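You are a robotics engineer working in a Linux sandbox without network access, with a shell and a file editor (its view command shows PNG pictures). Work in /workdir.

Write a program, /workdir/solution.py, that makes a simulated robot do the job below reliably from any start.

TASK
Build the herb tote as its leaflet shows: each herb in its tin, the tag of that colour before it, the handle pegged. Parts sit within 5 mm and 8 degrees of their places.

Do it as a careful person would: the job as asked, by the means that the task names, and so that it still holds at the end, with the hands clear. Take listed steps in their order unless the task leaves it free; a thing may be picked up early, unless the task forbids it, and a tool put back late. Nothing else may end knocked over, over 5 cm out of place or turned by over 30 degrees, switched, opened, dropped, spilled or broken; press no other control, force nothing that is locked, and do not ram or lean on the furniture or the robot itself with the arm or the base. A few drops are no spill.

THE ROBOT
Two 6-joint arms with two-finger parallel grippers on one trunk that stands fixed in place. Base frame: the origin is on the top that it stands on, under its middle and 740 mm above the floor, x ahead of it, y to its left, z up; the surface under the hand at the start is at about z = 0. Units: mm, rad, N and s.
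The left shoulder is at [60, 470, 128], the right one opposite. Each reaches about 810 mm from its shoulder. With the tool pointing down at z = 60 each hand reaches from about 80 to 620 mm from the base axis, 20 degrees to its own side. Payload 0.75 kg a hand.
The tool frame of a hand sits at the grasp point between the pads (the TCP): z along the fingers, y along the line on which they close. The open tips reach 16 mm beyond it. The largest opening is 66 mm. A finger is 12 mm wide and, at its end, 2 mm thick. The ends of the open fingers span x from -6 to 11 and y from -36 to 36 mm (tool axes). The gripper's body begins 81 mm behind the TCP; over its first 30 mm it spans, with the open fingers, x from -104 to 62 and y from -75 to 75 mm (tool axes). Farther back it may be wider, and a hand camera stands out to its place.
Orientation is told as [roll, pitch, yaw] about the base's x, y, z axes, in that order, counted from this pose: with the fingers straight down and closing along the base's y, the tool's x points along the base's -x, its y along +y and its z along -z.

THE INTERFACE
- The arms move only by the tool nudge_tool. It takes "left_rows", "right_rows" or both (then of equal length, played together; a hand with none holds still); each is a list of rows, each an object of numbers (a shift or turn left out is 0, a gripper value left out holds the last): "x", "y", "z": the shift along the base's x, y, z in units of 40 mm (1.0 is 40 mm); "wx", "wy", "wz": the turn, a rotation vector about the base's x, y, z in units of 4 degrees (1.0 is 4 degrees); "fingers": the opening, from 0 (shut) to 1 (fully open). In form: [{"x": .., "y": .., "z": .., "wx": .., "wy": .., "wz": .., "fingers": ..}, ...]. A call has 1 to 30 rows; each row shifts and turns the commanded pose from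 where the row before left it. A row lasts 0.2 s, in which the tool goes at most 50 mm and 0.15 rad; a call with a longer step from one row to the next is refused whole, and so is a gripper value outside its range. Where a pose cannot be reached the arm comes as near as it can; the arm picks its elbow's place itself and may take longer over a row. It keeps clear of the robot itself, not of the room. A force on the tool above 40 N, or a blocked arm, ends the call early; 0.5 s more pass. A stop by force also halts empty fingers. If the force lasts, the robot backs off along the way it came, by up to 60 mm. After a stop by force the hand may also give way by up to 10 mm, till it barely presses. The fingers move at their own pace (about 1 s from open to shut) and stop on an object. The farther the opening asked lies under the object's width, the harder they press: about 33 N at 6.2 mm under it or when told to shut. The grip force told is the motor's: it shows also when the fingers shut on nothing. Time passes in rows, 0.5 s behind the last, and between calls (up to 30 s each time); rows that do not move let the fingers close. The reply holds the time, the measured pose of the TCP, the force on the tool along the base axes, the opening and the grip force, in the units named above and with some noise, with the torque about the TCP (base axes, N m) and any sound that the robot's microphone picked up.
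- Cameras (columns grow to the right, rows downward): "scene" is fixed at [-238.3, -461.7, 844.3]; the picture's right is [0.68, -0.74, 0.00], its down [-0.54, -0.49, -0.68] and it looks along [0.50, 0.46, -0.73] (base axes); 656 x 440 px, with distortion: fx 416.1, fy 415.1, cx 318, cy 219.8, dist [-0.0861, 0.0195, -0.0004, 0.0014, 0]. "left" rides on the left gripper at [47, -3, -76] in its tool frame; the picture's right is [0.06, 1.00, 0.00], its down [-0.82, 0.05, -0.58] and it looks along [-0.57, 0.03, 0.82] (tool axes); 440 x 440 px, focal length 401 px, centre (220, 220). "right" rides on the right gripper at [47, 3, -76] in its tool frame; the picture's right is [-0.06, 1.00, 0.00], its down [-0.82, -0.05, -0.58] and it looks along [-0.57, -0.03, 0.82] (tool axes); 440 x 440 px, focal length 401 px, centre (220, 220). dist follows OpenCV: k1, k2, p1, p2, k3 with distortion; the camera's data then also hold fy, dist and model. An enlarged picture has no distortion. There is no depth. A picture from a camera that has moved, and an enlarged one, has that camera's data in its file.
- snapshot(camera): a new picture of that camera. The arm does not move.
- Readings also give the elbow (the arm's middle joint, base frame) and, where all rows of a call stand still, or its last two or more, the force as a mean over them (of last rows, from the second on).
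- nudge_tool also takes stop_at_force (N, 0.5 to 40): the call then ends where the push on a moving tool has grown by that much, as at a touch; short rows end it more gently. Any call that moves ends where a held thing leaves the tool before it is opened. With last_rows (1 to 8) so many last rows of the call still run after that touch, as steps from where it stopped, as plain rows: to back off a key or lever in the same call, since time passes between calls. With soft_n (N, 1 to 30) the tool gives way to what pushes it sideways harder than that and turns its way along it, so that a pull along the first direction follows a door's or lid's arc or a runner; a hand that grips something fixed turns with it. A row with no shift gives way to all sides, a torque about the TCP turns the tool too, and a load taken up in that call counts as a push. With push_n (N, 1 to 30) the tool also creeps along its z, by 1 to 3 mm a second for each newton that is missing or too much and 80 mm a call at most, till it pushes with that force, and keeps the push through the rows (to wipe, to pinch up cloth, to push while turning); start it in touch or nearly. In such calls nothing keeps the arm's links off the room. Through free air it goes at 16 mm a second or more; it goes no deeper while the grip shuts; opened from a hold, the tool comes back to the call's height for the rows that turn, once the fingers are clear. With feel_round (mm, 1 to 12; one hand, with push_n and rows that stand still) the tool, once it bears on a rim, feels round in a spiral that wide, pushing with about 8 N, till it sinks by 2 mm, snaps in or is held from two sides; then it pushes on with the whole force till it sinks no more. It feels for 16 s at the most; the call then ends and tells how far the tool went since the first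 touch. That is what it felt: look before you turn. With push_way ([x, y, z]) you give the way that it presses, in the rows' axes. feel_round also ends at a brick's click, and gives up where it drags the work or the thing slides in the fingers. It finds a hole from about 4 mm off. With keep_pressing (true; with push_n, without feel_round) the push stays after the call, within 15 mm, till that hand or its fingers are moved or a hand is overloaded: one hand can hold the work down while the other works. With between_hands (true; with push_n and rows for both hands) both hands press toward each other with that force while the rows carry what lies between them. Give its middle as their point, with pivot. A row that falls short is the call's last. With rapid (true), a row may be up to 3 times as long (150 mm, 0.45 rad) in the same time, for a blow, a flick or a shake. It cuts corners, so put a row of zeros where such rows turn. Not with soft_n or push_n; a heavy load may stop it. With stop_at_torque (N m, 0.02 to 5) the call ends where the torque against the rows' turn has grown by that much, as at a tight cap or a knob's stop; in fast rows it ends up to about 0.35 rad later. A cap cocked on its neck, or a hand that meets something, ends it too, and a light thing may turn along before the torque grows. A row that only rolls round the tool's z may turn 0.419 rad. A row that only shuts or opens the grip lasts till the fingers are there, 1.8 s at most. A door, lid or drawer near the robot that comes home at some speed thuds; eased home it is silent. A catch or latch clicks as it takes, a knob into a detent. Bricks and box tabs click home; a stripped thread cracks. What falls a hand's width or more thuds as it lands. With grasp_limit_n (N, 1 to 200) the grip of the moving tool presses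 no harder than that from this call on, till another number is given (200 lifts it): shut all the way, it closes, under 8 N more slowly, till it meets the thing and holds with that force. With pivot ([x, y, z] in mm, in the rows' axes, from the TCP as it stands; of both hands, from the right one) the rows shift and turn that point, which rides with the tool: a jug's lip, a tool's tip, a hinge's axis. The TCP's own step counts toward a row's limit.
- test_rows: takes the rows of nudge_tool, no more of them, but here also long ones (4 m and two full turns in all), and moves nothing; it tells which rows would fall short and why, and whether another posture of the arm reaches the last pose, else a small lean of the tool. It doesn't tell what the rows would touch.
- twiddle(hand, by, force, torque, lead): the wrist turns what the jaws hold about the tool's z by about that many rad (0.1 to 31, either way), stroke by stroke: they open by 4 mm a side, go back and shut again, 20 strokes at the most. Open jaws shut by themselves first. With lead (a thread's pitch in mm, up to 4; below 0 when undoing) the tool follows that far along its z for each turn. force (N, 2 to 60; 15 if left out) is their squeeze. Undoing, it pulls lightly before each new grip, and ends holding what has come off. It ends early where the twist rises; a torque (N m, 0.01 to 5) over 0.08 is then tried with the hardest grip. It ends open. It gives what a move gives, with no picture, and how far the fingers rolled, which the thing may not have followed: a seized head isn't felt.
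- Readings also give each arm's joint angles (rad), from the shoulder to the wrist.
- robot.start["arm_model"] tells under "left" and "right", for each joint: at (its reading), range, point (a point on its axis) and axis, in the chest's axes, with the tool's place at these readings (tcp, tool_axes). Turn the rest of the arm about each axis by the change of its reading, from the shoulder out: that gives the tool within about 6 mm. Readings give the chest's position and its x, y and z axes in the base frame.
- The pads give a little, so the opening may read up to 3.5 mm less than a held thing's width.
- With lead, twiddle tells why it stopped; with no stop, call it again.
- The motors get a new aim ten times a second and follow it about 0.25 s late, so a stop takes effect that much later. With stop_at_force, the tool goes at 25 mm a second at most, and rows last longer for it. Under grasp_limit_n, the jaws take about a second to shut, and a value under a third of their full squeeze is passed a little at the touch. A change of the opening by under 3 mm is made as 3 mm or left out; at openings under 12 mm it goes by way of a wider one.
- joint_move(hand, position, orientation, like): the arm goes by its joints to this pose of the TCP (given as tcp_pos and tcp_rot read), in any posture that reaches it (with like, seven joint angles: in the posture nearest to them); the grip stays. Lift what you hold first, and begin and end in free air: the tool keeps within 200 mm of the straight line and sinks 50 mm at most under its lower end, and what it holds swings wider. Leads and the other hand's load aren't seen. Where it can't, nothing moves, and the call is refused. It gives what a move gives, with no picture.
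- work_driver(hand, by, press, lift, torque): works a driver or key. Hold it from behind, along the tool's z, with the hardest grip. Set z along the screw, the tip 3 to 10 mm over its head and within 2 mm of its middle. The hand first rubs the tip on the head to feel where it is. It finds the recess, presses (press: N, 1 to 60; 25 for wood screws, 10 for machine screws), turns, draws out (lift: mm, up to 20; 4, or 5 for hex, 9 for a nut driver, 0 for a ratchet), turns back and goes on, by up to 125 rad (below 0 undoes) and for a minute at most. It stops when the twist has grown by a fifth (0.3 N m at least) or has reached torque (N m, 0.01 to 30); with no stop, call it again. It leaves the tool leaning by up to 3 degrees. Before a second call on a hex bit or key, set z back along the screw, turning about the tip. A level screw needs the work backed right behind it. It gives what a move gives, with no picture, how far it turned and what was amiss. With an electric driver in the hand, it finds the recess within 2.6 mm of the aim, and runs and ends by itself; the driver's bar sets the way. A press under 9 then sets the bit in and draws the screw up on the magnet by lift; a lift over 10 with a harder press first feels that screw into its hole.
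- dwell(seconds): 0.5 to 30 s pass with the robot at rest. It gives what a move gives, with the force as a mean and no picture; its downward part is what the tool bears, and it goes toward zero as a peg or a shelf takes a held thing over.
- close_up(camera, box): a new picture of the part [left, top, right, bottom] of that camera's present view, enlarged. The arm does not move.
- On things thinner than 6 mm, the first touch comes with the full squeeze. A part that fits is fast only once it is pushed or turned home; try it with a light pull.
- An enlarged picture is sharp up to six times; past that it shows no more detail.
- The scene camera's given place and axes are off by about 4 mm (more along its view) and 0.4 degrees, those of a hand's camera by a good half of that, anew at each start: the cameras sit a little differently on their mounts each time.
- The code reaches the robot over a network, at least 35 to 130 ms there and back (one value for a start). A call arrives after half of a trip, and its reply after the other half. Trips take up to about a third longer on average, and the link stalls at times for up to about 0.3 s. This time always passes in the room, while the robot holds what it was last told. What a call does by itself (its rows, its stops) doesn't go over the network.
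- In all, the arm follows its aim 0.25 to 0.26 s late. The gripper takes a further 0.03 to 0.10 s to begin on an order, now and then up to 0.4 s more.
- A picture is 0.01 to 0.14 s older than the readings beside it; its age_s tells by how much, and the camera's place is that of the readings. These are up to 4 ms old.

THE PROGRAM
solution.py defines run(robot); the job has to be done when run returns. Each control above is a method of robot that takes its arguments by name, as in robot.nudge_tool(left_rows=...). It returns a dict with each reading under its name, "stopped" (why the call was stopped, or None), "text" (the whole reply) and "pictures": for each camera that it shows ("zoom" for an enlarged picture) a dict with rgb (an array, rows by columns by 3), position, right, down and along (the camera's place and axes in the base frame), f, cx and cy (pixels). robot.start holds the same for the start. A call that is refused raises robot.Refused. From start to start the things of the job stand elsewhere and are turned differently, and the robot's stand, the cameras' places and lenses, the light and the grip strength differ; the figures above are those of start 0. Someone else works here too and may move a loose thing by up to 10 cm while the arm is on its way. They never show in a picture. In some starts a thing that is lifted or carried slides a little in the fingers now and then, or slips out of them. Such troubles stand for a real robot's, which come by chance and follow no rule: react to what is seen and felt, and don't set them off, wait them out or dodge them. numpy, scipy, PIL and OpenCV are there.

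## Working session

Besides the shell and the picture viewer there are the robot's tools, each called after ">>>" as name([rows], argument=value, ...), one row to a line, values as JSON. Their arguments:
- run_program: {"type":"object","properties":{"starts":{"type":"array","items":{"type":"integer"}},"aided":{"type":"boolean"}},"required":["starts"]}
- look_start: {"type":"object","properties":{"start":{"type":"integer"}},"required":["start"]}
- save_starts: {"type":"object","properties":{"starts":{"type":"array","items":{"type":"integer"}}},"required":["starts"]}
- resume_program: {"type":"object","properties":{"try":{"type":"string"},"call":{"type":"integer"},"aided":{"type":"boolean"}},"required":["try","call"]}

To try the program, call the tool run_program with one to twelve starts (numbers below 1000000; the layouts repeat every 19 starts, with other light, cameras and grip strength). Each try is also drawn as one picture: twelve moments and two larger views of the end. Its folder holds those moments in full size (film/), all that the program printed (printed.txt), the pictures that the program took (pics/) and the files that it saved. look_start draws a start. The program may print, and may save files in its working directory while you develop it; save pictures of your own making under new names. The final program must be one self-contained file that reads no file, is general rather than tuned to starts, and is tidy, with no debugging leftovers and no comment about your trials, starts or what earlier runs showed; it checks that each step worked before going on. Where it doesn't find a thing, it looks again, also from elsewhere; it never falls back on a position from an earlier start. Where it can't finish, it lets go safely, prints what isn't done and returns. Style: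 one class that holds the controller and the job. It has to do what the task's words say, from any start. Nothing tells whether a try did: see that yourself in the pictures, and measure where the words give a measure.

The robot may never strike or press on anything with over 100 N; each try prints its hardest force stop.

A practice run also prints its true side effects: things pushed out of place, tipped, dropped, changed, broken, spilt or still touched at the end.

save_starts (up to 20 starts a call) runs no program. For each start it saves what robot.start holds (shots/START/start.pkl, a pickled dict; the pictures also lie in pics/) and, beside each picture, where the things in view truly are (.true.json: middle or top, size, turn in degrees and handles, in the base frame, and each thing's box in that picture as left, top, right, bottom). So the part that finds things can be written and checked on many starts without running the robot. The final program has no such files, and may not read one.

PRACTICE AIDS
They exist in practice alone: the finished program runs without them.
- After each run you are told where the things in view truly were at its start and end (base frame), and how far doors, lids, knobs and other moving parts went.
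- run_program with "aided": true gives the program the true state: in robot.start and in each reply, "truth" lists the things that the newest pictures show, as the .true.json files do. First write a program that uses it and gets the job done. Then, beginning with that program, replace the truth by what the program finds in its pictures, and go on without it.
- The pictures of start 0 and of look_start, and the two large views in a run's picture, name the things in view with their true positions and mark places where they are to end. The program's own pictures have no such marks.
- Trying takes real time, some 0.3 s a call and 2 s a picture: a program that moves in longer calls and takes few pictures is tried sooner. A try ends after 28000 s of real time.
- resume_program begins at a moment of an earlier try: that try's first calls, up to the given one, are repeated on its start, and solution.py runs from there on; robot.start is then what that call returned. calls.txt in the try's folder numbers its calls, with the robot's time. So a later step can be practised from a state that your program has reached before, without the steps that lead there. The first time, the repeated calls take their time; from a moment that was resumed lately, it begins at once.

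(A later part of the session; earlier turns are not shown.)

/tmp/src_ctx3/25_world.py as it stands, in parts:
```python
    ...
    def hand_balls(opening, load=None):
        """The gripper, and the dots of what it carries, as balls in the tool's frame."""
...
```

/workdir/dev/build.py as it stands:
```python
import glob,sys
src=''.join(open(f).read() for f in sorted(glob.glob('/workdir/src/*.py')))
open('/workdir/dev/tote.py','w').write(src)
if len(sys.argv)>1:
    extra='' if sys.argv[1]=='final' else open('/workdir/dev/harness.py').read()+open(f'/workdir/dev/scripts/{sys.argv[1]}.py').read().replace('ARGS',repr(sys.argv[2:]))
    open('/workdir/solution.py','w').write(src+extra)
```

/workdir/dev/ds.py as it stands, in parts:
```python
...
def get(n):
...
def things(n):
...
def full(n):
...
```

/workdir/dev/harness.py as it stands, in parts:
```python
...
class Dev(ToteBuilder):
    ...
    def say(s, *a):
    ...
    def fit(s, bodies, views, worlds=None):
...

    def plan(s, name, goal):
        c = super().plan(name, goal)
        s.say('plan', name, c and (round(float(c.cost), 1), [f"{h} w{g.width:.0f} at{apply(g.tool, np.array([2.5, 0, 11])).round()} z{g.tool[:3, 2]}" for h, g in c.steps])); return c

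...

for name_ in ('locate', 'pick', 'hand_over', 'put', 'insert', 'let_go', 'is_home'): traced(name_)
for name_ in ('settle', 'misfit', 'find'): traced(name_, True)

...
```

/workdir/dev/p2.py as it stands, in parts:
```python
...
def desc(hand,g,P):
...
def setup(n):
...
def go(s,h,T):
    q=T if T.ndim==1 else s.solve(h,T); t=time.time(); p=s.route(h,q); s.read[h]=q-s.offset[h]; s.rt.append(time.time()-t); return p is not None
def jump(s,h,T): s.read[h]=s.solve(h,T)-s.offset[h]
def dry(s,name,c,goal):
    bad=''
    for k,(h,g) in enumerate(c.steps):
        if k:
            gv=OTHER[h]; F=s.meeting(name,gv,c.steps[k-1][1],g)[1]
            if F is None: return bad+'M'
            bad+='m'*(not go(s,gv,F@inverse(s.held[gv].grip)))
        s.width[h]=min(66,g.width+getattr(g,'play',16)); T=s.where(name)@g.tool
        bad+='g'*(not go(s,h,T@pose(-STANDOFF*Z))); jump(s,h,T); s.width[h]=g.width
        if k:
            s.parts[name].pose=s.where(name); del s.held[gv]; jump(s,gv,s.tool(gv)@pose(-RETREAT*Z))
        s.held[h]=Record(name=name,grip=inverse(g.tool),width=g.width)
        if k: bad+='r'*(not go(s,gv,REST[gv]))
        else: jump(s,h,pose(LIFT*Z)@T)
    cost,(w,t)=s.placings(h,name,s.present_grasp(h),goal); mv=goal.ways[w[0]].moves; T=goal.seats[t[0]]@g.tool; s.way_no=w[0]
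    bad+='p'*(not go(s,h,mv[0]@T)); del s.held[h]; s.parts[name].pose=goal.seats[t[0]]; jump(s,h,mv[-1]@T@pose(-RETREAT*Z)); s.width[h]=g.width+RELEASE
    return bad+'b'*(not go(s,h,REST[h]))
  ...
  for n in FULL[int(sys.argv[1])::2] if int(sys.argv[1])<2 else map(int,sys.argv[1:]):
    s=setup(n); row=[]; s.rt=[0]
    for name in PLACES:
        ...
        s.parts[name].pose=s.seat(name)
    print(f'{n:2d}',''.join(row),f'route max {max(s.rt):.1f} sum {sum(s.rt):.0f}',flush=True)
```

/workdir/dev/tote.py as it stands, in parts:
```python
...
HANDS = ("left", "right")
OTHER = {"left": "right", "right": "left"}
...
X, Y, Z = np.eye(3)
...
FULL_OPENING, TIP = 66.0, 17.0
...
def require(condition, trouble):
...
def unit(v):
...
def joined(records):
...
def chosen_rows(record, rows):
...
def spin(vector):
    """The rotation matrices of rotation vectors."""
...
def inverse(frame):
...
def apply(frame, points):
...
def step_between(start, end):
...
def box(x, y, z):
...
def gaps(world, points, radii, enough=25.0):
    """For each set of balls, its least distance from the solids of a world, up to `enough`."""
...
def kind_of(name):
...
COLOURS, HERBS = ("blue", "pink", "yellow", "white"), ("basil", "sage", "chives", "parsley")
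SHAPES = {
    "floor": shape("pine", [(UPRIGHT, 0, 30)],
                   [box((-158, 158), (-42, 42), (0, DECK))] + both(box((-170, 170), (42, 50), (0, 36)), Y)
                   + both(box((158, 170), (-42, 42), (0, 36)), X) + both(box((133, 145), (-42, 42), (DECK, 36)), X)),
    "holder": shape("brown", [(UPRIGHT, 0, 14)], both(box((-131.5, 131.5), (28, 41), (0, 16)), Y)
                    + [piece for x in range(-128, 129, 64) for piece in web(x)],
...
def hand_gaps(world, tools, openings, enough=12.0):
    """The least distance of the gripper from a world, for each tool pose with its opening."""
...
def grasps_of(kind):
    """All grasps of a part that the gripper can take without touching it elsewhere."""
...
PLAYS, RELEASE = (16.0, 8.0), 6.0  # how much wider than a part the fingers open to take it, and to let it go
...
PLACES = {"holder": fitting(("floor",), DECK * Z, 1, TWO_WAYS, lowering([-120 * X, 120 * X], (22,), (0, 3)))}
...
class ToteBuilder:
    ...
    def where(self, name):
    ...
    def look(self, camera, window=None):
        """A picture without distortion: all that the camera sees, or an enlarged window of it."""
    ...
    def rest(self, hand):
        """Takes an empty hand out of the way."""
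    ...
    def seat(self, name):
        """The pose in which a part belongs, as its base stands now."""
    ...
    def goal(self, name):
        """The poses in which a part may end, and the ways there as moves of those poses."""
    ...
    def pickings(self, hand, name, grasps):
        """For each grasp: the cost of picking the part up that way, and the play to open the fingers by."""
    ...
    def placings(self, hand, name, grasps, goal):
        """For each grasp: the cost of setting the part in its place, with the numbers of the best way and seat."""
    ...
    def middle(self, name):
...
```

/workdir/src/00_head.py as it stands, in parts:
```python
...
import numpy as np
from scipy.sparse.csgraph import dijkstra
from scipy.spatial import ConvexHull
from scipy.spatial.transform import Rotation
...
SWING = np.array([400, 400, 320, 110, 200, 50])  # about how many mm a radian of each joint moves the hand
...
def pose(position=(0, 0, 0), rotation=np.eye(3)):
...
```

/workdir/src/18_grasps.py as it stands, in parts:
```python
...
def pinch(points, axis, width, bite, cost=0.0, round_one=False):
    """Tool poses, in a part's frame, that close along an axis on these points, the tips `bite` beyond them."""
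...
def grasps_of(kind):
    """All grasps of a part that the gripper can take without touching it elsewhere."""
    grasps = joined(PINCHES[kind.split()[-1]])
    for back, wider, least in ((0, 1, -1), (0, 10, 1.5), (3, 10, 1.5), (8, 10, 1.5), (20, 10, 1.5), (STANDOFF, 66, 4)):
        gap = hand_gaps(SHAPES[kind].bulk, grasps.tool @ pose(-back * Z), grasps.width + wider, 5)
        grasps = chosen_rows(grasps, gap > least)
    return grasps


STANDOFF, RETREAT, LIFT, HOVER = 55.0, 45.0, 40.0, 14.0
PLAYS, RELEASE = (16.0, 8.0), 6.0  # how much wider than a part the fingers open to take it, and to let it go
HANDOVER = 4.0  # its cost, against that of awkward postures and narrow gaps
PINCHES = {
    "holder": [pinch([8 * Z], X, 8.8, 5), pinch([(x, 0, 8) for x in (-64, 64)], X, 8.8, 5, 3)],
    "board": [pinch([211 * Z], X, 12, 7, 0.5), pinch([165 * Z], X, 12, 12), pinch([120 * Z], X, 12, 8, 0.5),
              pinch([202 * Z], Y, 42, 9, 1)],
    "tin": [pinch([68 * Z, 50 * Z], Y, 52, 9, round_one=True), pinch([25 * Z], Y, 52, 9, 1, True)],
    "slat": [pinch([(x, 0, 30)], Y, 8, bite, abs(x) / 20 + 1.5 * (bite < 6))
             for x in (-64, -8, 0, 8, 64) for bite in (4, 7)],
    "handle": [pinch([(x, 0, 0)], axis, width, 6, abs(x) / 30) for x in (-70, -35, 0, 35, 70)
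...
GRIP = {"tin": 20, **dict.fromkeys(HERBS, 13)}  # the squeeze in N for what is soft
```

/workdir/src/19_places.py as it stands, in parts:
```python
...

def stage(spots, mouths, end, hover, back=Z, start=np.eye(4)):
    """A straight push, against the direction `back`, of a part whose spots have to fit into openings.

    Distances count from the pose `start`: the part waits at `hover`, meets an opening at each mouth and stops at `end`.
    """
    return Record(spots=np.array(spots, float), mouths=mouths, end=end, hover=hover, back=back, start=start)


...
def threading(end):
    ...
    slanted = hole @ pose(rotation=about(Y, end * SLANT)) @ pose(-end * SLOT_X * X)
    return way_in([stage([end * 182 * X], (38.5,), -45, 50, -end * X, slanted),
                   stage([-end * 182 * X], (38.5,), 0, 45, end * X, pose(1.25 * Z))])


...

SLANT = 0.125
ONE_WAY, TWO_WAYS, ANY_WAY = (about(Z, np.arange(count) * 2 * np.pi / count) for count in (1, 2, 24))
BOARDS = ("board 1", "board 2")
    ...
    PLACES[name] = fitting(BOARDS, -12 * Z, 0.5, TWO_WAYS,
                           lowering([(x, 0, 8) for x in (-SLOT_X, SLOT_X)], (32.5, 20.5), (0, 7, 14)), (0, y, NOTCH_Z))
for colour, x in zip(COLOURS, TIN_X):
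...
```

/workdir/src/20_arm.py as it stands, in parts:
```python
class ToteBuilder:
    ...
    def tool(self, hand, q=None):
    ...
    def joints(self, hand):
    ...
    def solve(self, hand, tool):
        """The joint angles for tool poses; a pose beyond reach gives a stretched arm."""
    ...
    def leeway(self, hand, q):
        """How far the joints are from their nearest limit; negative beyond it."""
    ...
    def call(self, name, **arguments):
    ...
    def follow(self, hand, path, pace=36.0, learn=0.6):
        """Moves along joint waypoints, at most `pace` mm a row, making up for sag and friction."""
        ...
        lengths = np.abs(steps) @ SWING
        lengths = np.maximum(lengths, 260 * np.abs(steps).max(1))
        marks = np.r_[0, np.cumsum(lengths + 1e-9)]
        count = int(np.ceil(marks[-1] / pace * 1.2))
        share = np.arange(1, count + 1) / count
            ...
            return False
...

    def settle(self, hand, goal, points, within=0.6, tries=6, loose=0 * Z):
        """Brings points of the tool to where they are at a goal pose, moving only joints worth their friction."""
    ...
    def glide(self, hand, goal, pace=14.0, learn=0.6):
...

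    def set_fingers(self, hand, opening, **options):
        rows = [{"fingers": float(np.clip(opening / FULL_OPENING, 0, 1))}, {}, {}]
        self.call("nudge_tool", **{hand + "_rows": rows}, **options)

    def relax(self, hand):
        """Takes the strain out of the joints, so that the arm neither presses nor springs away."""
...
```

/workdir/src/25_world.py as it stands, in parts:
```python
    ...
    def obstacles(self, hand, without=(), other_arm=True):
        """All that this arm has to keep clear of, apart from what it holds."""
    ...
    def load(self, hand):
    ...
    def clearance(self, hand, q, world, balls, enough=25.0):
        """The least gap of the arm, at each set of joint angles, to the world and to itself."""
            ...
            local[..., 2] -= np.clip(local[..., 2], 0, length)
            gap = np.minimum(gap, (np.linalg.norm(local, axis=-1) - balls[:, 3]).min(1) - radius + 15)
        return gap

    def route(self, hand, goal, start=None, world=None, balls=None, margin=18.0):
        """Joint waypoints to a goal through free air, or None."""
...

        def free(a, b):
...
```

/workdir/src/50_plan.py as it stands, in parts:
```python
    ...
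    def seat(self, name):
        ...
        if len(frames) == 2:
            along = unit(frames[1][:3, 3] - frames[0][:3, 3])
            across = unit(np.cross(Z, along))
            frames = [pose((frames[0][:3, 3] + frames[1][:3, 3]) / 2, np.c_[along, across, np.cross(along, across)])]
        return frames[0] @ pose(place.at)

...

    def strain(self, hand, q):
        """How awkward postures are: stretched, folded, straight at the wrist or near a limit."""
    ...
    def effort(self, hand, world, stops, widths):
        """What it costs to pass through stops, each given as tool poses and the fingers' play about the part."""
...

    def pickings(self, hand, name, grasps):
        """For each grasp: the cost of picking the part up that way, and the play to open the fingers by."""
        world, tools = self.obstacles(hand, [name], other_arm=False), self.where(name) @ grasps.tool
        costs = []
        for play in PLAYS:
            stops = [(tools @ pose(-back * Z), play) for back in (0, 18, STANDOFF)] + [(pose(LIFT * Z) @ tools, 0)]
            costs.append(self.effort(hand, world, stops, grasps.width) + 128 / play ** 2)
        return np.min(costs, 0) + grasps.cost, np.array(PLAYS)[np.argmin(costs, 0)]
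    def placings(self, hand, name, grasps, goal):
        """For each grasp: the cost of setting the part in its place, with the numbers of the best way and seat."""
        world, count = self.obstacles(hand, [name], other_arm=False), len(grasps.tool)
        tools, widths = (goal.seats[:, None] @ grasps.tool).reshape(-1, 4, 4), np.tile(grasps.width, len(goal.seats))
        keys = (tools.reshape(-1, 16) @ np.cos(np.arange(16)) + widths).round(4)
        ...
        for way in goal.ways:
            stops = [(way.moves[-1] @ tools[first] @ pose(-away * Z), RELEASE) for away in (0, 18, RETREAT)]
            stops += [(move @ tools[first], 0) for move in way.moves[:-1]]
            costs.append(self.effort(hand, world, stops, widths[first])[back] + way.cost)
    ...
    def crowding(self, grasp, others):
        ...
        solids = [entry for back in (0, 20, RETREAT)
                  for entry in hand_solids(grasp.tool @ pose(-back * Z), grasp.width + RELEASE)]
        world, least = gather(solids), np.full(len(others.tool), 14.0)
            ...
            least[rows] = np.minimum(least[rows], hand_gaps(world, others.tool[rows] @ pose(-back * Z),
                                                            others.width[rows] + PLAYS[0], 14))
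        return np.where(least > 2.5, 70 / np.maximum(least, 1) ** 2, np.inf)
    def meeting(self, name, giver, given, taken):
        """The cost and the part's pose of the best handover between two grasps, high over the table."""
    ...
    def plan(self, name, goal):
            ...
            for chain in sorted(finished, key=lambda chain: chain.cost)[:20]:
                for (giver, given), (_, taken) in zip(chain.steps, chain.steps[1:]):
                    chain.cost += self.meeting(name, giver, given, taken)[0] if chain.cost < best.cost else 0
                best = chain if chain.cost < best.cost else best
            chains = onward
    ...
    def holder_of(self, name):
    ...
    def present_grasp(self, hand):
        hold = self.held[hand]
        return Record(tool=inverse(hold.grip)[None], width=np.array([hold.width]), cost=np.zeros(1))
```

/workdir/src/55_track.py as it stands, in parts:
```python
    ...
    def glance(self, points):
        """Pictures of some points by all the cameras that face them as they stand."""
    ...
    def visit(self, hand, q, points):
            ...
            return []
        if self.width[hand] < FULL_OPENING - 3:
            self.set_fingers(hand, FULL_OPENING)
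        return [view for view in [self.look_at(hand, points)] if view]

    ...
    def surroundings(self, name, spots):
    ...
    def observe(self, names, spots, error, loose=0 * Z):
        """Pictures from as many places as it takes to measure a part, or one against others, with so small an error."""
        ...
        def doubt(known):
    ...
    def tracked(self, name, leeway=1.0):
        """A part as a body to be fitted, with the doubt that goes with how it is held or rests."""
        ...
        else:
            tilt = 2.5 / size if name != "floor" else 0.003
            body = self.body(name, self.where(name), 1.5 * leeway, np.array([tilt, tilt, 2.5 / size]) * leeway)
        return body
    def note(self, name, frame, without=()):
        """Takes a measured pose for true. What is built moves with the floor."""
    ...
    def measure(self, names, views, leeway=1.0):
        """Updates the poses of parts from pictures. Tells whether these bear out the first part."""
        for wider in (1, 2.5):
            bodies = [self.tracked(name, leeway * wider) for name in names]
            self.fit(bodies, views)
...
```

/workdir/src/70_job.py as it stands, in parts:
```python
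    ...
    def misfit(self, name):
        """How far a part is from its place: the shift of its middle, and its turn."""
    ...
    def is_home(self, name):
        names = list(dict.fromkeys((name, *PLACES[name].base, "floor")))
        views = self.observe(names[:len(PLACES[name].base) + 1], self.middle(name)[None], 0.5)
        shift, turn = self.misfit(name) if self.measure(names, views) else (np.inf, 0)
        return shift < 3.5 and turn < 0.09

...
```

```bash
cd /workdir; python3 - <<'EOF'
import re
p='src/25_world.py'; t=open(p).read()
i=t.index('    def route(')
t=t[:i]+'''    def route(self, hand, goal, world, balls):
        """Joint waypoints to a goal through free air, or None. Trees grow from both ends, ever closer to things."""
        reach = SWING + 0.6 * max(0.0, np.linalg.norm(balls[:, :3], axis=1).max() - 150)
        ends = np.array([self.joints(hand), goal])
        at_ends, margin = self.clearance(hand, ends, world, balls), 18.0

        def free_share(a, b):
            """How much of each straight way between two postures is free."""
            a, b = np.broadcast_arrays(a, b)
            counts, done = np.ceil(np.abs(b - a) @ reach / 18 + 1e-6), np.zeros(len(a))
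            rows = np.arange(len(a))
            while len(rows):
                shares = np.minimum((done[rows, None] + np.arange(1, 7)) / counts[rows, None], 1)
                q = (a[rows, None] + shares[..., None] * (b - a)[rows, None]).reshape(-1, 6)
                needed = np.minimum(margin, (at_ends - 1 + 0.08 * np.abs(q[:, None] - ends) @ reach).min(1))
                steps = (self.clearance(hand, q, world, balls, margin + 1) > needed).reshape(-1, 6).cumprod(1).sum(1)
                done[rows] += steps
                rows = rows[(steps == 6) & (done[rows] < counts[rows])]
            return np.minimum(done / counts, 1)

        def grow(tree, targets):
            """Extends a tree toward targets. Gives the new nodes' numbers and how far each got."""
            near = np.linalg.norm((tree.nodes - targets[:, None]) * reach, axis=-1).argmin(1)
            shares = free_share(tree.nodes[near], targets)[:, None]
            tree.nodes = np.vstack([tree.nodes, tree.nodes[near] + shares * (targets - tree.nodes[near])])
            tree.parents += list(near)
            return np.arange(-len(targets), 0) + len(tree.nodes), shares[:, 0]

        def branch(tree, node):
            return [tree.nodes[node]] + (branch(tree, tree.parents[node]) if node else [])

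        def shortened(path):
            path, kept = np.vstack([np.linspace(a, b, 3)[:2] for a, b in zip(path, path[1:])] + [path[-1]]), [0]
            while kept[-1] < len(path) - 1:
                whole = np.flatnonzero(free_share(path[kept[-1]], path[kept[-1] + 1:]) == 1)
                kept.append(kept[-1] + 1 + whole.max(initial=0))
            return path[kept]

        trees = [Record(nodes=end[None], parents=[0]) for end in ends]
        if free_share(ends[:1], ends[1:]) == 1:
            return ends[1:]
        for turn in range(90):
            tree, other, margin = trees[turn % 2], trees[1 - turn % 2], max(8.0, min(18.0, 21 - turn / 3))
            q = tree.nodes[self.random.integers(len(tree.nodes), size=30)]
            shifted = pose(self.random.normal(size=(15, 3)) * 45 + 35 * Z) @ self.tool(hand, q[:15]) @ pose(-15 * Z)
            q = np.vstack([self.solve(hand, shifted), q[15:] + self.random.normal(size=(15, 6)) * 45 / np.maximum(reach, 130)])
            q = self.random.permutation(q[self.leeway(hand, q) > 0.03])[:16]
            fresh, shares = grow(tree, q)
            fresh = fresh[np.argsort(-shares)[:8]]
            met, shares = grow(other, tree.nodes[fresh])
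            if (shares == 1).any():
                path = branch(tree, fresh[shares.argmax()])[::-1] + branch(other, met[shares.argmax()])[1:]
                return shortened(shortened(path[::2 * (turn % 2) - 1])[::-1])[1:]
        return None

    def travel(self, hand, goal):
        """Goes to a set of joint angles through free air, slower where it is tight. Tells whether it got there."""
        world, balls = self.obstacles(hand), hand_balls(self.width[hand], self.load(hand))
        path = self.route(hand, goal, world, balls)
        if path is None:
            return False
        path = np.vstack([np.linspace(a, b, int(np.abs(b - a) @ SWING / 30) + 2)[1:]
                          for a, b in zip([self.joints(hand), *path], path)])
        gap = np.pad(self.clearance(hand, path, world, balls), 2, "edge")
        return self.follow(hand, path, np.clip(1.7 * np.min([gap[k:k + len(path)] for k in range(5)], 0), 14, 40))
'''
t=t.replace("(np.linalg.norm(local, axis=-1) - balls[:, 3]).min(1) - radius + 15)","3 * ((np.linalg.norm(local, axis=-1) - balls[:, 3]).min(1) - radius + 4))")
open(p,'w').write(t)
p='src/20_arm.py'; t=open(p).read()
t=t.replace("lengths = np.maximum(lengths, 260 * np.abs(steps).max(1))","lengths = np.maximum(lengths, 260 * np.abs(steps).max(1)) / pace")
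t=t.replace("count = int(np.ceil(marks[-1] / pace * 1.2))","count = int(np.ceil(marks[-1] * 1.2))")
open(p,'w').write(t)
p='src/00_head.py'; t=open(p).read()
t=t.replace("from scipy.sparse.csgraph import dijkstra\n","")
open(p,'w').write(t)
p='dev/p2.py'; t=open(p).read()
t=t.replace("p=s.route(h,q);","p=s.route(h,q,s.obstacles(h),hand_balls(s.width[h],s.load(h))); assert p is None or np.allclose(p[-1],q); s.pl.append(0 if p is None else (np.abs(np.diff(np.vstack([s.joints(h),p]),axis=0))@SWING).sum()/(np.abs(q-s.joints(h))@SWING+1e-9));")
t=t.replace("s.rt=[0]","s.rt=[0]; s.pl=[1]").replace("sum {sum(s.rt):.0f}'","sum {sum(s.rt):.0f} detour {np.mean(s.pl):.1f} {max(s.pl):.1f}'")
open(p,'w').write(t)
EOF
cd dev; python3 build.py; export OMP_NUM_THREADS=1; (timeout 560 python3 p2.py 0 > /tmp/a0 2>&1 & timeout 560 python3 p2.py 1 > /tmp/a1 2>&1; wait); echo "   hold  b1    b2    tinB  tinP  tinY  tinW  basil sage  chiv  pars  sl1   sl2   tagB  tagP  tagY  tagW  hand  peg1  peg2"; cat /tmp/a0 /tmp/a1
```

```text
   hold  b1    b2    tinB  tinP  tinY  tinW  basil sage  chiv  pars  sl1   sl2   tagB  tagP  tagY  tagW  hand  peg1  peg2
 5  11a    1a    2a    1a    1a    1a   10a    2a    2a    2a    5a   None  None   4a    3a    7b    7b    1a    3a   11b   route max 0.4 sum 5 detour 1.1 1.7
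22   7a    1a    2a    1a    1a    1a    1a    2a    2a    2a    3a   None  None   8b    8b    7b   None   1a    4a   17a   route max 0.3 sum 3 detour 1.1 3.2
27   6a    1a    2a    1a    1a    1a    1a    2a    2a    2a    2a   None  None   8b    6b    6b    3a    1a    3a   18a   route max 0.4 sum 4 detour 1.1 1.9
29  10a    1a    2a    1a    1a    1a    1a    2a    2a    2a    2a   None  None   4a    7b    6b    8b    1a    3a   20b   route max 0.2 sum 3 detour 1.1 2.0
31   7a    1a    2a    1a    1a    1a    1a    2a    2a    2a    2a   None  None  15b    7b    7b    7b    1a    3a   16a   route max 0.3 sum 3 detour 1.1 1.7
33  14a    1a    2a    1a    1a    1a    5a    2a    2a    2a    8a   None  None   5a   15b    8b    6b    1a    3a    8a   route max 0.5 sum 5 detour 1.1 2.0
35   5a    1a    1a    2a    1a   None   4a   16b    2a   11b    2a   None  None  15c   13c    2a    3a    1a    3a    4a   route max 0.8 sum 6 detour 1.1 2.2
37  None   1a    2a    1a    1a    1a    1a    2a    2a    2a    2a   None  None   8b    8b    8b    5a    1a    3a   18a   route max 0.3 sum 3 detour 1.1 2.1
39   9a    1a    2a    1a    1a    1a    1a    2a    2a    2a    4a   None  None   2a   None  12b    7b    1a    3a   12b   route max 0.3 sum 4 detour 1.1 2.1
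21  13a    1a    2a    1a    1a    1a    1a    2a    2a    2a    2a   None  None   8b    6b    7b    7b    1a    4a   11b   route max 0.2 sum 4 detour 1.1 2.4
23  11a    1a    2a    1a    1a    1a    1a    2a    2a    2a    5a   None  None   9b    2a    8b   14b    1a    3a   11b   route max 0.4 sum 5 detour 1.1 1.9
28  14a    1a    1a    1a    1a    4a    1a    7a    2a    9a    5a   None  None  12c   13c   15c    2a   None   3a    4a   route max 0.5 sum 5 detour 1.1 1.5
30   5a    1a    2a    1a    1a    1a    1a    2a    2a    2a    5a   None  None  None   7b    7b    7b    1a    3a   11b   route max 0.4 sum 4 detour 1.1 1.8
32   4a    1a    2a    1a    1a    1a    1a    2a    2a    2a    2a   None  None  11b    6b    7b   None   1a    3a   None  route max 0.2 sum 3 detour 1.1 1.9
34  13a    1a    2a    1a    1a    1a    1a    2a    2a    2a    3a   None  None   5a    9b    6b    7b    3a    3a   13b   route max 0.4 sum 4 detour 1.1 2.9
36   9a    1a    2a    1a    1a    1a    1a    2a    2a    2a    3a   None  None   8b    6b    8b    7b    2a    3a   22b   route max 0.2 sum 4 detour 1.1 1.6
38  11a    1a    2a    1a    1a    1a     -    2a    2a    2a    6a   None  None   9b   None   7b    8b    2a    3a   16a   route max 0.2 sum 3 detour 1.1 1.5
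44   8a    1a    2a    1a    1a    1a    1a    2a    2a    2a    2a   None  None   9b    3a    4a    6b    1a    3a   12b   route max 0.3 sum 4 detour 1.1 1.8
```

```bash
cd /workdir/dev; cat > r4.py <<'EOF'
from p2 import *
for n in map(int,sys.argv[2:]):
  s=setup(n)
  for name in PLACES:
    if name not in s.parts: s.parts[name]=Record(shape=SHAPES[kind_of(name)],pose=s.seat(name))
    if sys.argv[1] in name:
        G=s.goal(name); g=grasps_of(kind_of(name)); print(n,name,len(g.tool),s.middle(name), s.seat(name)[:3,3])
        for h in HANDS:
            a=s.pickings(h,name,g)[0]; b,(w,t)=s.placings(h,name,g,G)
            f=lambda c:[(round(float(c[k]),1),desc(h,chosen_rows(g,k),s.where(name) if c is a else s.seat(name))) for k in np.argsort(c)[:2] if np.isfinite(c[k])]
            print('   pick',np.isfinite(a).sum(),f(a),'\n   put',np.isfinite(b).sum(),f(b))
        world=s.obstacles('left',[name],other_arm=False)
        for way in G.ways:
            T=(way.moves[-1]@G.seats[:,None]@g.tool).reshape(-1,4,4); W=np.tile(g.width,len(G.seats))
            gap=np.min([hand_gaps(world,T@pose(-b*Z),W+RELEASE) for b in (0,10,20,45)],0); k=np.argsort(-gap)[:40:8]
            print('  gap',[(round(float(gap[j]),1),desc('-',chosen_rows(g,j%len(g.tool)),G.seats[j//len(g.tool)])) for j in k[:3]])
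    s.parts[name].pose=s.seat(name)
EOF
OMP_NUM_THREADS=1 python3 r4.py slat 22 35
```

```text
22 slat 1 310 [407.67   3.07  22.65] [275.39 -14.42  55.5 ]
   pick 24 [(1.4, 'l w8 at[7,0,29] t40'), (1.6, 'l w8 at[-1,0,29] t40')] 
   put 0 []
   pick 83 [(0.7, 'r w8 at[0,0,29] t20'), (0.8, 'r w8 at[0,0,29] t20')] 
   put 0 []
  gap [(-4.0, '- w8 at[-64,0,32] t10'), (-5.2, '- w8 at[64,0,32] t10'), (-5.5, '- w8 at[-64,0,29] t10')]
  gap [(-3.4, '- w8 at[64,0,32] t10'), (-4.1, '- w8 at[-64,0,32] t0'), (-5.0, '- w8 at[8,0,32] t10')]
  gap [(-0.1, '- w8 at[-64,0,32] t10'), (-1.4, '- w8 at[64,0,29] t10'), (-2.0, '- w8 at[0,0,32] t10')]
22 slat 2 310 [447.78   1.9   22.53] [197.16  21.31  55.5 ]
   pick 57 [(0.8, 'l w8 at[-1,0,29] t30'), (0.9, 'l w8 at[0,0,29] t30')] 
   put 0 []
   pick 68 [(0.8, 'r w8 at[0,0,29] t30'), (0.9, 'r w8 at[0,0,29] t30')] 
   put 0 []
  gap [(-4.0, '- w8 at[-64,0,32] t10'), (-5.2, '- w8 at[64,0,32] t10'), (-5.5, '- w8 at[-64,0,29] t10')]
  gap [(-3.4, '- w8 at[64,0,32] t10'), (-4.1, '- w8 at[-64,0,32] t0'), (-5.0, '- w8 at[8,0,32] t10')]
  gap [(-0.1, '- w8 at[-64,0,32] t10'), (-1.4, '- w8 at[64,0,29] t10'), (-2.0, '- w8 at[0,0,32] t10')]
35 slat 1 310 [438.68 202.85  22.35] [326.59 202.45  55.5 ]
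   pick 161 [(0.7, 'l w8 at[0,0,29] t0'), (0.7, 'l w8 at[0,0,29] t0')] 
   put 0 []
   pick 3 [(8.6, 'r w8 at[-66,0,31] t50'), (10.2, 'r w8 at[-63,0,29] t50')] 
   put 0 []
  gap [(-4.0, '- w8 at[-64,0,32] t10'), (-5.2, '- w8 at[64,0,32] t10'), (-5.5, '- w8 at[-64,0,29] t10')]
  gap [(-3.4, '- w8 at[64,0,32] t10'), (-4.1, '- w8 at[-64,0,32] t0'), (-5.0, '- w8 at[8,0,32] t10')]
  gap [(-0.1, '- w8 at[-64,0,32] t10'), (-1.4, '- w8 at[64,0,29] t10'), (-2.0, '- w8 at[0,0,32] t10')]
35 slat 2 310 [398.63 202.82  22.48] [240.59 201.81  55.5 ]
   pick 110 [(0.7, 'l w8 at[0,0,29] t0'), (0.7, 'l w8 at[0,0,29] t0')] 
   put 0 []
   pick 0 [] 
   put 0 []
  gap [(-4.0, '- w8 at[-64,0,32] t10'), (-5.2, '- w8 at[64,0,32] t10'), (-5.5, '- w8 at[-64,0,29] t10')]
  gap [(-3.4, '- w8 at[64,0,32] t10'), (-4.1, '- w8 at[-64,0,32] t0'), (-5.0, '- w8 at[8,0,32] t10')]
  gap [(-0.1, '- w8 at[-64,0,32] t10'), (-1.4, '- w8 at[64,0,29] t10'), (-2.0, '- w8 at[0,0,32] t10')]
```

```bash
cd /workdir; python3 - <<'EOF'
def sub(p,a,b,n=1):
    t=open(p).read(); assert t.count(a)>=1,(p,a); open(p,'w').write(t.replace(a,b))
# grasps
sub('src/18_grasps.py','''    """All grasps of a part that the gripper can take without touching it elsewhere."""
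    grasps = joined(PINCHES[kind.split()[-1]])
''','''    """All grasps of a part that the gripper can take without touching it elsewhere.

    On their way the fingers have to clear a span, over a depth: more than the width where leaves are in between.
    """
    grasps = joined(PINCHES[kind.split()[-1]])
    grasps.span = np.maximum(grasps.width, 50.0 * (kind in HERBS))
    grasps.depth = np.full(len(grasps.width), 50.0 * (kind in HERBS))
''')
sub('src/18_grasps.py','grasps.width + wider, 5)','grasps.span + wider, 5)')
sub('src/18_grasps.py','''             for x in (-64, -8, 0, 8, 64) for bite in (4, 7)],''','''             for x in (-64, -8, 0, 8, 64) for bite in (4, 7)] + [pinch([(x, 0, 17) for x in (-70, 0, 70)], Z, 34, 2, 2)],''')
sub('src/18_grasps.py','''HANDOVER = 4.0''','''LEAVES_GIVE = 4.0  # a potted herb yields so far to a finger that brushes it
HANDOVER = 4.0''')
p='src/50_plan.py'
sub(p,'''            along = unit(frames[1][:3, 3] - frames[0][:3, 3])
            across = unit(np.cross(Z, along))
            frames = [pose((frames[0][:3, 3] + frames[1][:3, 3]) / 2, np.c_[along, across, np.cross(along, across)])]
''','''            along, middle = unit(frames[1][:3, 3] - frames[0][:3, 3]), (frames[0][:3, 3] + frames[1][:3, 3]) / 2
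            across, foot = unit(np.cross(Z, along)), np.mean([self.where(base)[:3, 3] for base in place.base], 0)
            upright = middle - np.cross(across, Z) * (np.cross(across, Z) @ (middle - foot))
            frames = [pose(upright, np.c_[along, across, np.cross(along, across)])]
''')
sub(p,'''    def pickings(self''','''    def workspace(self, hand, name):
        """What a hand has to keep clear of at close quarters with a part."""
        world = self.obstacles(hand, [name], other_arm=False)
        world.planes[np.isin(world.owners, [herb for herb in HERBS if herb in self.built]), :, 3] += LEAVES_GIVE
        return world

    def pickings(self''')
sub(p,'world, tools = self.obstacles(hand, [name], other_arm=False), self','world, tools = self.workspace(hand, name), self')
sub(p,'world, count = self.obstacles(hand, [name], other_arm=False), len','world, count = self.workspace(hand, name), len')
sub(p,'''            stops = [(tools @ pose(-back * Z), play) for back in (0, 18, STANDOFF)] + [(pose(LIFT * Z) @ tools, 0)]
            costs.append(self.effort(hand, world, stops, grasps.width) + 128 / play ** 2)''','''            stops = [(tools @ pose(-back * Z), play) for back in (0, 18, STANDOFF + grasps.depth[0])]
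            costs.append(self.effort(hand, world, stops + [(pose(LIFT * Z) @ tools, 0)], grasps.span) + 128 / play ** 2)''')
sub(p,'np.tile(grasps.width, len','np.tile(grasps.span, len')
sub(p,'''            stops = [(way.moves[-1] @ tools[first] @ pose(-away * Z), RELEASE) for away in (0, 18, RETREAT)]''','''            stops = [(way.moves[-1] @ tools[first] @ pose(-away * Z), RELEASE)
                     for away in (0, 18, RETREAT + grasps.depth[0])]''')
sub(p,'grasp.width + RELEASE)]','grasp.span + RELEASE)]')
sub(p,'others.width[rows] + PLAYS[0]','others.span[rows] + PLAYS[0]')
sub(p,'''                for (giver, given), (_, taken) in zip(chain.steps, chain.steps[1:]):
                    chain.cost += self.meeting(name, giver, given, taken)[0] if chain.cost < best.cost else 0
''','''                chain.meetings = []
                for (giver, given), (_, taken) in zip(chain.steps, chain.steps[1:]):
                    cost, frame = self.meeting(name, giver, given, taken) if chain.cost < best.cost else (0, None)
                    chain.cost, chain.meetings = chain.cost + cost, chain.meetings + [frame]
''')
sub(p,'''        return Record(tool=inverse(hold.grip)[None], width=np.array([hold.width]), cost=np.zeros(1))''','''        return Record(tool=inverse(hold.grip)[None], cost=np.zeros(1),
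                      **{key: np.array([getattr(hold.grasp, key)]) for key in ("width", "span", "depth")})''')
sub(p,'''    def strain(self''','''    def parking(self, name):
        """A goal on a free patch of the table, where a part lies as it does now or, if held, as it is apt to."""
        model, world = self.parts[name].shape, self.obstacles("left", [name], other_arm=False)
        turn = spin(model.rests[-1 if model.size[2] > 200 else 0][0]) if self.holder_of(name) else self.where(name)[:3, :3]
        corners, spots = (model.corners - model.middle) @ turn.T, box(range(110, 500, 15), range(-380, 600, 15), (8,))
        world.planes[world.high[:, 2] <= 0, :, 3] = 1e6
        room = gaps(world, spots[:, None], np.linalg.norm(corners[:, :2], axis=1).max(), 65.0)
        room = room - 0.04 * np.linalg.norm(spots - self.middle(name), axis=1) + 5 * self.random.random(len(spots))
        seats = pose(np.r_[spots[room.argmax(), :2], -corners[:, 2].min()], ANY_WAY[::2] @ turn) @ pose(-model.middle)
        return Record(seats=seats, ways=[Record(moves=pose(np.outer((50, 20, drop), Z)), cost=drop) for drop in (2, 6)])

    def strain(self''')
p='dev/p2.py'
sub(p,"s.meeting(name,gv,c.steps[k-1][1],g)[1]","c.meetings[k-1]")
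sub(p,"Record(name=name,grip=inverse(g.tool),width=g.width)","Record(name=name,grip=inverse(g.tool),grasp=g)")
sub(p,"pose(-STANDOFF*Z)","pose(-(STANDOFF+g.depth)*Z)")
sub(p,"mv[-1]@T@pose(-RETREAT*Z)","mv[-1]@T@pose(-(RETREAT+g.depth)*Z)")
sub(p,"        s.parts[name].pose=s.seat(name)\n","        s.parts[name].pose=s.seat(name); s.built.append(name)\n")
sub('dev/r4.py',"    s.parts[name].pose=s.seat(name)\n","    s.parts[name].pose=s.seat(name); s.built.append(name)\n")
sub('dev/r4.py',"s.obstacles('left',[name],other_arm=False)","s.workspace('left',name)")
EOF
cat > src/60_handle.py <<'EOF'

    # ---------------------------------------------------------------- taking and passing

    def approach(self, hand, tool):
        """Travels to a tool pose, with the other hand out of the way."""
        self.rest(OTHER[hand])
        require(any(self.travel(hand, self.solve(hand, tool)) for _ in range(2)), "no free way was found")

    def advance(self, hand, goal, way):
        """Goes one way to a tool pose, in steps so short that a touch stays light. Tells how far it fell short."""
        short, before = (goal - self.tool(hand))[:3, 3] @ way, np.inf
        while 1 < short < before - 2:
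            self.glide(hand, pose(-max(short - 8, 0) * way) @ goal, 6, learn=0)
            short, before = (goal - self.tool(hand))[:3, 3] @ way, short
        return short

    def grasp(self, name, hand, grasp):
        """Shuts a hand on a part, steering by its own camera. Draws back if that fails."""
        def tool_at(back):
            return self.where(name) @ grasp.tool @ pose(-back * Z)

        opening, tips = min(grasp.span + getattr(grasp, "play", PLAYS[0]), FULL_OPENING), 12 * Z[None]
        start = tool_at(STANDOFF + grasp.depth)
        self.set_fingers(hand, min(opening, self.width[hand]))
        self.approach(hand, start)
        self.set_fingers(hand, opening)
        try:
            for back in np.linspace(STANDOFF + grasp.depth, 20, 3 if grasp.depth else 2):
                self.glide(hand, tool_at(back))
                self.settle(hand, tool_at(back), tips, 1.5, 3)
                body = self.tracked(name)
                self.fit([body], [self.look(hand)])
                require(body.support > 0.35 or body.seen < 15, "it has moved")
                if body.support > 0.45 and body.seen > 12:
                    self.note(name, body.pose)
            self.settle(hand, tool_at(20), tips, 0.8, 4, tool_at(0)[:3, 2])
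            require(self.advance(hand, tool_at(0), tool_at(0)[:3, 2]) < 4, "the fingers met something")
            self.settle(hand, tool_at(0), tips, 1.0, 3)
            self.set_fingers(hand, 0, GRIP.get(kind_of(name).split()[-1], 200))
            require(abs(self.width[hand] + 1 - grasp.width) < min(5, 0.5 * grasp.width + 0.5), "the fingers missed it")
        except RuntimeError:
            self.set_fingers(hand, opening)
            self.glide(hand, start)
            raise
        return Record(name=name, grip=inverse(self.tool(hand)) @ self.where(name), grasp=grasp, width=self.width[hand])

    def let_go(self, hand):
        """Opens a hand, as wide as there is room, and draws it back."""
        hold = self.held[hand]
        self.relax(hand)
        self.parts[hold.name].pose = self.where(hold.name)
        openings = hold.grasp.span + RELEASE + np.array([10, 5, 0])
        room = hand_gaps(self.obstacles(hand), np.array([self.tool(hand)] * 3), openings)
        del self.held[hand]
        self.set_fingers(hand, openings[np.argmax(np.minimum(room, 5))])
        self.glide(hand, self.tool(hand) @ pose(-(RETREAT + hold.grasp.depth) * Z))

    def check_hold(self, hand):
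        hold = self.held[hand]
        if self.width[hand] < max(hold.width - 6, 0.4 * hold.width):
            self.parts[hold.name].pose = pose((20 - self.middle(hold.name)[2]) * Z) @ self.where(hold.name)
            del self.held[hand]
            self.set_fingers(hand, hold.grasp.width)
            require(False, "it slipped out of the fingers")

    def pick(self, name, hand, grasp):
        self.held[hand] = self.grasp(name, hand, grasp)
        if name in self.built:
            self.built.remove(name)
        self.glide(hand, pose(LIFT * Z) @ self.tool(hand))
        self.check_hold(hand)

    def hand_over(self, name, taker, grasp, frame):
        giver = OTHER[taker]
        self.approach(giver, frame @ inverse(self.held[giver].grip))
        self.check_hold(giver)
        require(self.measure([name], self.observe([name], self.middle(name)[None], 0.4), 1.5), "it was lost from sight")
        self.held[taker] = self.grasp(name, taker, grasp)
        self.let_go(giver)
        self.check_hold(taker)

    def carry(self, name, goal):
        """Picks a part up, unless it is held, and passes it on till a hand can take it to its goal. Gives that hand."""
        chain = self.plan(name, goal)
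        require(chain, "no way to hold it was found")
        hand, grasp = chain.steps[0]
        if hand not in self.held:
            self.pick(name, hand, grasp)
        for number, (hand, grasp) in enumerate(chain.steps[1:]):
            self.hand_over(name, hand, grasp, chain.meetings[number])
        return hand

    # ---------------------------------------------------------------- placing

    def best_placing(self, name, hand, goal):
        """The numbers of the way and the seat that suit a part as it sits in the fingers."""
        cost, (way, seat) = self.placings(hand, name, self.present_grasp(hand), goal)
        require(np.isfinite(cost[0]), "it sat badly in the fingers")
        return way[0], seat[0]

    def set_aside(self, name):
        goal = self.parking(name)
        hand = self.carry(name, goal)
        way, seat = self.best_placing(name, hand, goal)
        tools = goal.ways[way].moves @ goal.seats[seat] @ inverse(self.held[hand].grip)
        self.approach(hand, tools[0])
        self.check_hold(hand)
        self.advance(hand, tools[-1], -Z)
        self.let_go(hand)

    def put(self, name, hand):
        """Carries a part to its place in the tote, fits it in and lets go. Backs out if it will not go in."""
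        place, hold = PLACES[name], self.held[hand]
        for _ in range(3):
            way, turn = self.best_placing(name, hand, self.goal(name))
            way, hold.grip = place.ways[way], hold.grip @ inverse(place.turns[turn])
            self.approach(hand, self.seat(name) @ way.moves[0] @ inverse(hold.grip))
            if self.line_up(name, hand, way.stages[0].spots, 1.0) < 8:
                break
        for number, stage in enumerate(way.stages):
            try:
                require(any(self.insert(name, hand, stage, spread) for spread in (0.4, 0.6, 0.8, 1, 1.3, 1)),
                        "it would not go in")
            except RuntimeError:
                for move in way.moves[4 * number + 1::-1]:
                    self.glide(hand, self.seat(name) @ move @ inverse(hold.grip), 10, learn=0)
                raise
        self.let_go(hand)
        self.parts[name].pose = pose(-way.stages[-1].end * Z) @ self.parts[name].pose
        self.built.append(name)

    def line_up(self, name, hand, spots, error, loose=0 * Z):
        """Measures a held part against its base, to so small an error. Tells how much they were off."""
        def offset():
            return inverse(self.seat(name)) @ self.where(name)

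        self.check_hold(hand)
        before, names = offset(), [name, *PLACES[name].base]
        views = self.observe(names, apply(self.where(name), spots), error, loose)
        require(self.measure(names + ["floor"], views), "it was lost from sight")
        return np.linalg.norm(step_between(before, offset()) * np.repeat([1, 60], 3))

    def insert(self, name, hand, stage, spread):
        """One try at a stage of a part's way: measures, pecks at each opening and pushes. Tells whether it went in."""
        place, hold = PLACES[name], self.held[hand]
        back = (self.seat(name) @ stage.start)[:3, :3] @ stage.back

        def tool_at(distance):
            return self.seat(name) @ stage.start @ pose(distance * stage.back) @ inverse(hold.grip)

        def shifts():
            """Where the part's spots are, from where they belong."""
            return apply(self.where(name), stage.spots) - apply(self.seat(name) @ stage.start, stage.spots)

        for _ in range(3):
            self.glide(hand, tool_at(stage.hover))
            self.settle(hand, tool_at(stage.hover), apply(hold.grip, stage.spots), 2, 4, back)
            if self.line_up(name, hand, stage.spots, 0.15 + 0.25 * place.play, back) < 6:
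                break
        aside = 0 * Z
        for mouth in stage.mouths:
            for peck in range(5):
                stray = spread * min(peck, 2) / 2 * np.cross(back, self.random.normal(size=3))
                self.peck(hand, pose(aside + stray) @ tool_at(mouth), apply(hold.grip, stage.spots), back, 0.5 * place.play)
                found = np.cross(np.cross(back, shifts().mean(0)), back)
                if (shifts() @ back).mean() < mouth - 3.2 and self.advance(
                        hand, pose(found) @ tool_at(mouth - 3 - stage.give), -back) < 3:
                    aside = found / 2
                    break
            else:
                return False
        self.advance(hand, pose(aside) @ tool_at(stage.end - 1), -back)
        self.check_hold(hand)
        self.measure([name, *place.base, "floor"], self.glance(self.surroundings(name, apply(self.where(name), stage.spots))))
        self.advance(hand, pose(aside) @ tool_at(stage.end - 1), -back)
        return (shifts() @ back).max() < min(stage.end + 3.5 + stage.give, stage.mouths[0] - 2)

    def peck(self, hand, tool, spots, back, within):
        """Takes spots of a held part from just before to a little beyond where they are at a tool pose.

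        Joints stick and slip, so where one of them alone moves the spots nearly that way, the others hold still.
        """
        q, spot = self.solve(hand, tool), apply(tool, spots.mean(0))
        jacobian = self.jacobian(hand, q, spot)
        rates = back @ jacobian[:3]
        shares = np.abs(rates) / np.linalg.norm(jacobian.T * np.repeat([1, 80], 3), axis=1)
        alone = np.eye(6)[shares.argmax()] / rates[shares.argmax()]
        step = alone if shares.max() > 0.9 else np.linalg.solve(jacobian, np.r_[back, 0 * Z])
        gate = self.tool(hand, q + 4.5 * step)
        self.glide(hand, gate, 8)
        self.settle(hand, gate, spots, within, 9, unit(jacobian[:3] @ step))
        ahead = (apply(self.tool(hand), spots.mean(0)) - spot) @ back
        self.follow(hand, [self.joints(hand) - (ahead + 6.5) * step], 4, learn=0)
EOF
python3 - <<'EOF'
def sub(p,a,b,n=1):
    t=open(p).read(); assert t.count(a)>=1,(p,a); open(p,'w').write(t.replace(a,b))
p='/workdir/src/19_places.py'
sub(p,'back=Z, start=np.eye(4)):','back=Z, start=np.eye(4), give=0.0):')
sub(p,'''and stops at `end`.
''','''and stops at `end`.
    Where it misses an opening, the base yields by `give`.
''')
sub(p,'back=back, start=start)','back=back, start=start, give=give)')
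sub(p,'-end * X, slanted),','-end * X, slanted, LEAN),')
sub(p,'end * X, pose(1.25 * Z))])','end * X, pose(1.25 * Z), LEAN)])')
sub(p,'SLANT = 0.125\n','SLANT, LEAN = 0.125, 11.0\n')
sub(p,'(32.5, 20.5), (0, 7, 14))','(32.5, 20.5), (0, 8, 14))')
p='/workdir/src/20_arm.py'
sub(p,'''    def set_fingers(self, hand, opening, **options):
        rows = [{"fingers": float(np.clip(opening / FULL_OPENING, 0, 1))}, {}, {}]
        self.call("nudge_tool", **{hand + "_rows": rows}, **options)
''','''    def set_fingers(self, hand, opening, squeeze=200):
        """Opens or shuts a hand; with that many newtons at most."""
        if abs(min(opening, FULL_OPENING) - self.width[hand]) > 2:
            rows = [{"fingers": float(min(opening / FULL_OPENING, 1))}, {}, {}]
            self.call("nudge_tool", **{hand + "_rows": rows}, grasp_limit_n=squeeze)
''')
p='/workdir/src/55_track.py'
sub(p,'''        if self.width[hand] < FULL_OPENING - 3:
            self.set_fingers(hand, FULL_OPENING)
''','''        self.set_fingers(hand, FULL_OPENING)
''')
sub(p,'''        else:
            tilt = 2.5''','''        elif name in BOARDS and name in self.built:
            body = self.body(name, self.where(name), 1.2 * leeway, 0.008 * leeway)
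            body.pivot, hinge = body.pose[:3, 3], body.pose[:3, 1]
            body.doubt[3:, 3:] += 0.02 * np.outer(hinge, hinge)
        else:
            tilt = 2.5''')
sub(p,'''            bodies = [self.tracked(name, leeway * wider) for name in names]''','''            bodies = [self.tracked(name, leeway * wider) for name in dict.fromkeys(names)]''')
p='/workdir/src/70_job.py'
sub(p,'''        names = list(dict.fromkeys((name, *PLACES[name].base, "floor")))
        views = self.observe(names[:len(PLACES[name].base) + 1], self.middle(name)[None], 0.5)
        shift, turn = self.misfit(name) if self.measure(names, views) else (np.inf, 0)
''','''        names = [name, *PLACES[name].base]
        views = self.observe(names, self.middle(name)[None], 0.5)
        shift, turn = self.misfit(name) if self.measure(names + ["floor"], views) else (np.inf, 0)
''')
p='/workdir/dev/harness.py'
t=open(p).read()
i,j=t.index("    def set_fingers"),t.index("    def plan(")
t=t[:i]+'''    def set_fingers(s, hand, opening, squeeze=200):
        c = s.calls; super().set_fingers(hand, opening, squeeze)
        if s.calls > c and opening < 66: s.say('fingers', hand, round(float(opening), 1), '->', s.width[hand], s.reply[hand + '_finger_force'])

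    def advance(s, hand, goal, way):
        r = super().advance(hand, goal, way)
        s.say(f'advance short {r:.1f} err', step_between(goal, s.tool(hand)) * np.repeat([1, 57.3], 3), 'F', np.array(s.reply.get(hand + '_contact_force', 0)), 'w', s.width[hand]); return r

    def peck(s, hand, tool, spots, back, within):
        super().peck(hand, tool, spots, back, within)
        s.say('peck', *(apply(s.tool(hand), spots) - apply(tool, spots)), 'F', np.array(s.reply[hand + '_contact_force']))

'''+t[j:]
t=t.replace("('locate', 'pick', 'hand_over', 'put', 'insert', 'let_go', 'is_home')","('locate', 'pick', 'hand_over', 'put', 'insert', 'let_go', 'is_home', 'set_aside')").replace("('settle', 'misfit', 'find')","('settle', 'misfit', 'find', 'line_up')")
open(p,'w').write(t)
EOF
cd dev; python3 build.py; export OMP_NUM_THREADS=1; (timeout 560 python3 p2.py 0 > /tmp/a0 2>&1 & timeout 560 python3 p2.py 1 > /tmp/a1 2>&1; wait); echo "   hold  b1    b2    tinB  tinP  tinY  tinW  basil sage  chiv  pars  sl1   sl2   tagB  tagP  tagY  tagW  hand  peg1  peg2"; cat /tmp/a0 /tmp/a1 | cut -c1-125
```

```text
   hold  b1    b2    tinB  tinP  tinY  tinW  basil sage  chiv  pars  sl1   sl2   tagB  tagP  tagY  tagW  hand  peg1  peg2
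 5  11a    1a    2a    1a    1a    1a   10a    2a    2a    2a    7a    9a   10a    4a    3a    7b    7b    1a    3a   11b   r
22   7a    1a    2a    1a    1a    1a    1a    2a    2a    2a    3a   11a   11b    7b    7b    7b   None   1a    4a   17a   r
27   6a    1a    2a    1a    1a    1a    1a    2a    2a    2a    2a   10a   10a    8b    6b    7b    3a    1a    3a   18a   r
29  10a    1a    2a    1a    1a    1a    1a    2a    2a    2a    2a   11a   11b    4a    8b    6b    7b    1a    3a   None  r
31   7a    1a    2a    1a    1a    1a    1a    2a    2a    2a    2a   10a   11b   15b    7b    7b    7b    1a    3a   16a   r
33  14a    1a    2a    1a    1a    1a    5a    2a    2a    2a    6a    9a   10a    5a   13b    8b    6b    1a    3a    8a   r
35   5a    1a    1a    2a    1a   None   4a   21b    2a   13b    2a    9a    9a   15c   13c    2a    3a    1a    3a    4a   r
37  None   1a    2a    1a    1a    1a    1a    2a    2a    2a    2a   10b   10b    8b    8b    8b    4a    1a    3a   18a   r
39   9a    1a    2a    1a    1a    1a    1a    2a    2a    2a    6a    9a   10a    2a   None  10b    7b    1a    3a   11b   r
21  13a    1a    2a    1a    1a    1a    1a    2a    2a    2a    2a   11a   10b    7b    6b    7b    7b    1a    4a   11b   r
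23  11a    1a    2a    1a    1a    1a    1a    2a    2a    2a    6a    9a   10b    8b    2a    8b   14b    1a    3a   11b   r
28  14a    1a    1a    1a    1a    4a    1a    7a    2a   11a    4a    9a    9a   12c   13c   16c    2a   None   3a    4a   r
30   5a    1a    2a    1a    1a    1a    1a    3a    2a    2a    6a   14a   10a   None   7b    7b    7b    1a    3a   11b   r
32   4a    1a    2a    1a    1a    1a    1a    2a    2a    2a    2a   10b   10b   10b    6b    7b   None   1a    3a   23b   r
34  13a    1a    2a    1a    1a    1a    1a    2a    2a    2a    5a    9a   10b    5a    9b    6b    7b    3a    3a   12b   r
36   9a    1a    2a    1a    1a    1a    1a    2a    2a    2a    4a   19a   10b    7b    6b    8b    7b    2a    3a   21b   r
38  11a    1a    2a    1a    1a    1a     -    2a    2a    2a    6a   10a   10a    9b   None   7b    8b    2a    3a   16a   r
44   8a    1a    2a    1a    1a    1a    1a    2a    2a    2a    3a   None  11b    8b    3a    3a    7b    1a    3a   12b   r
```

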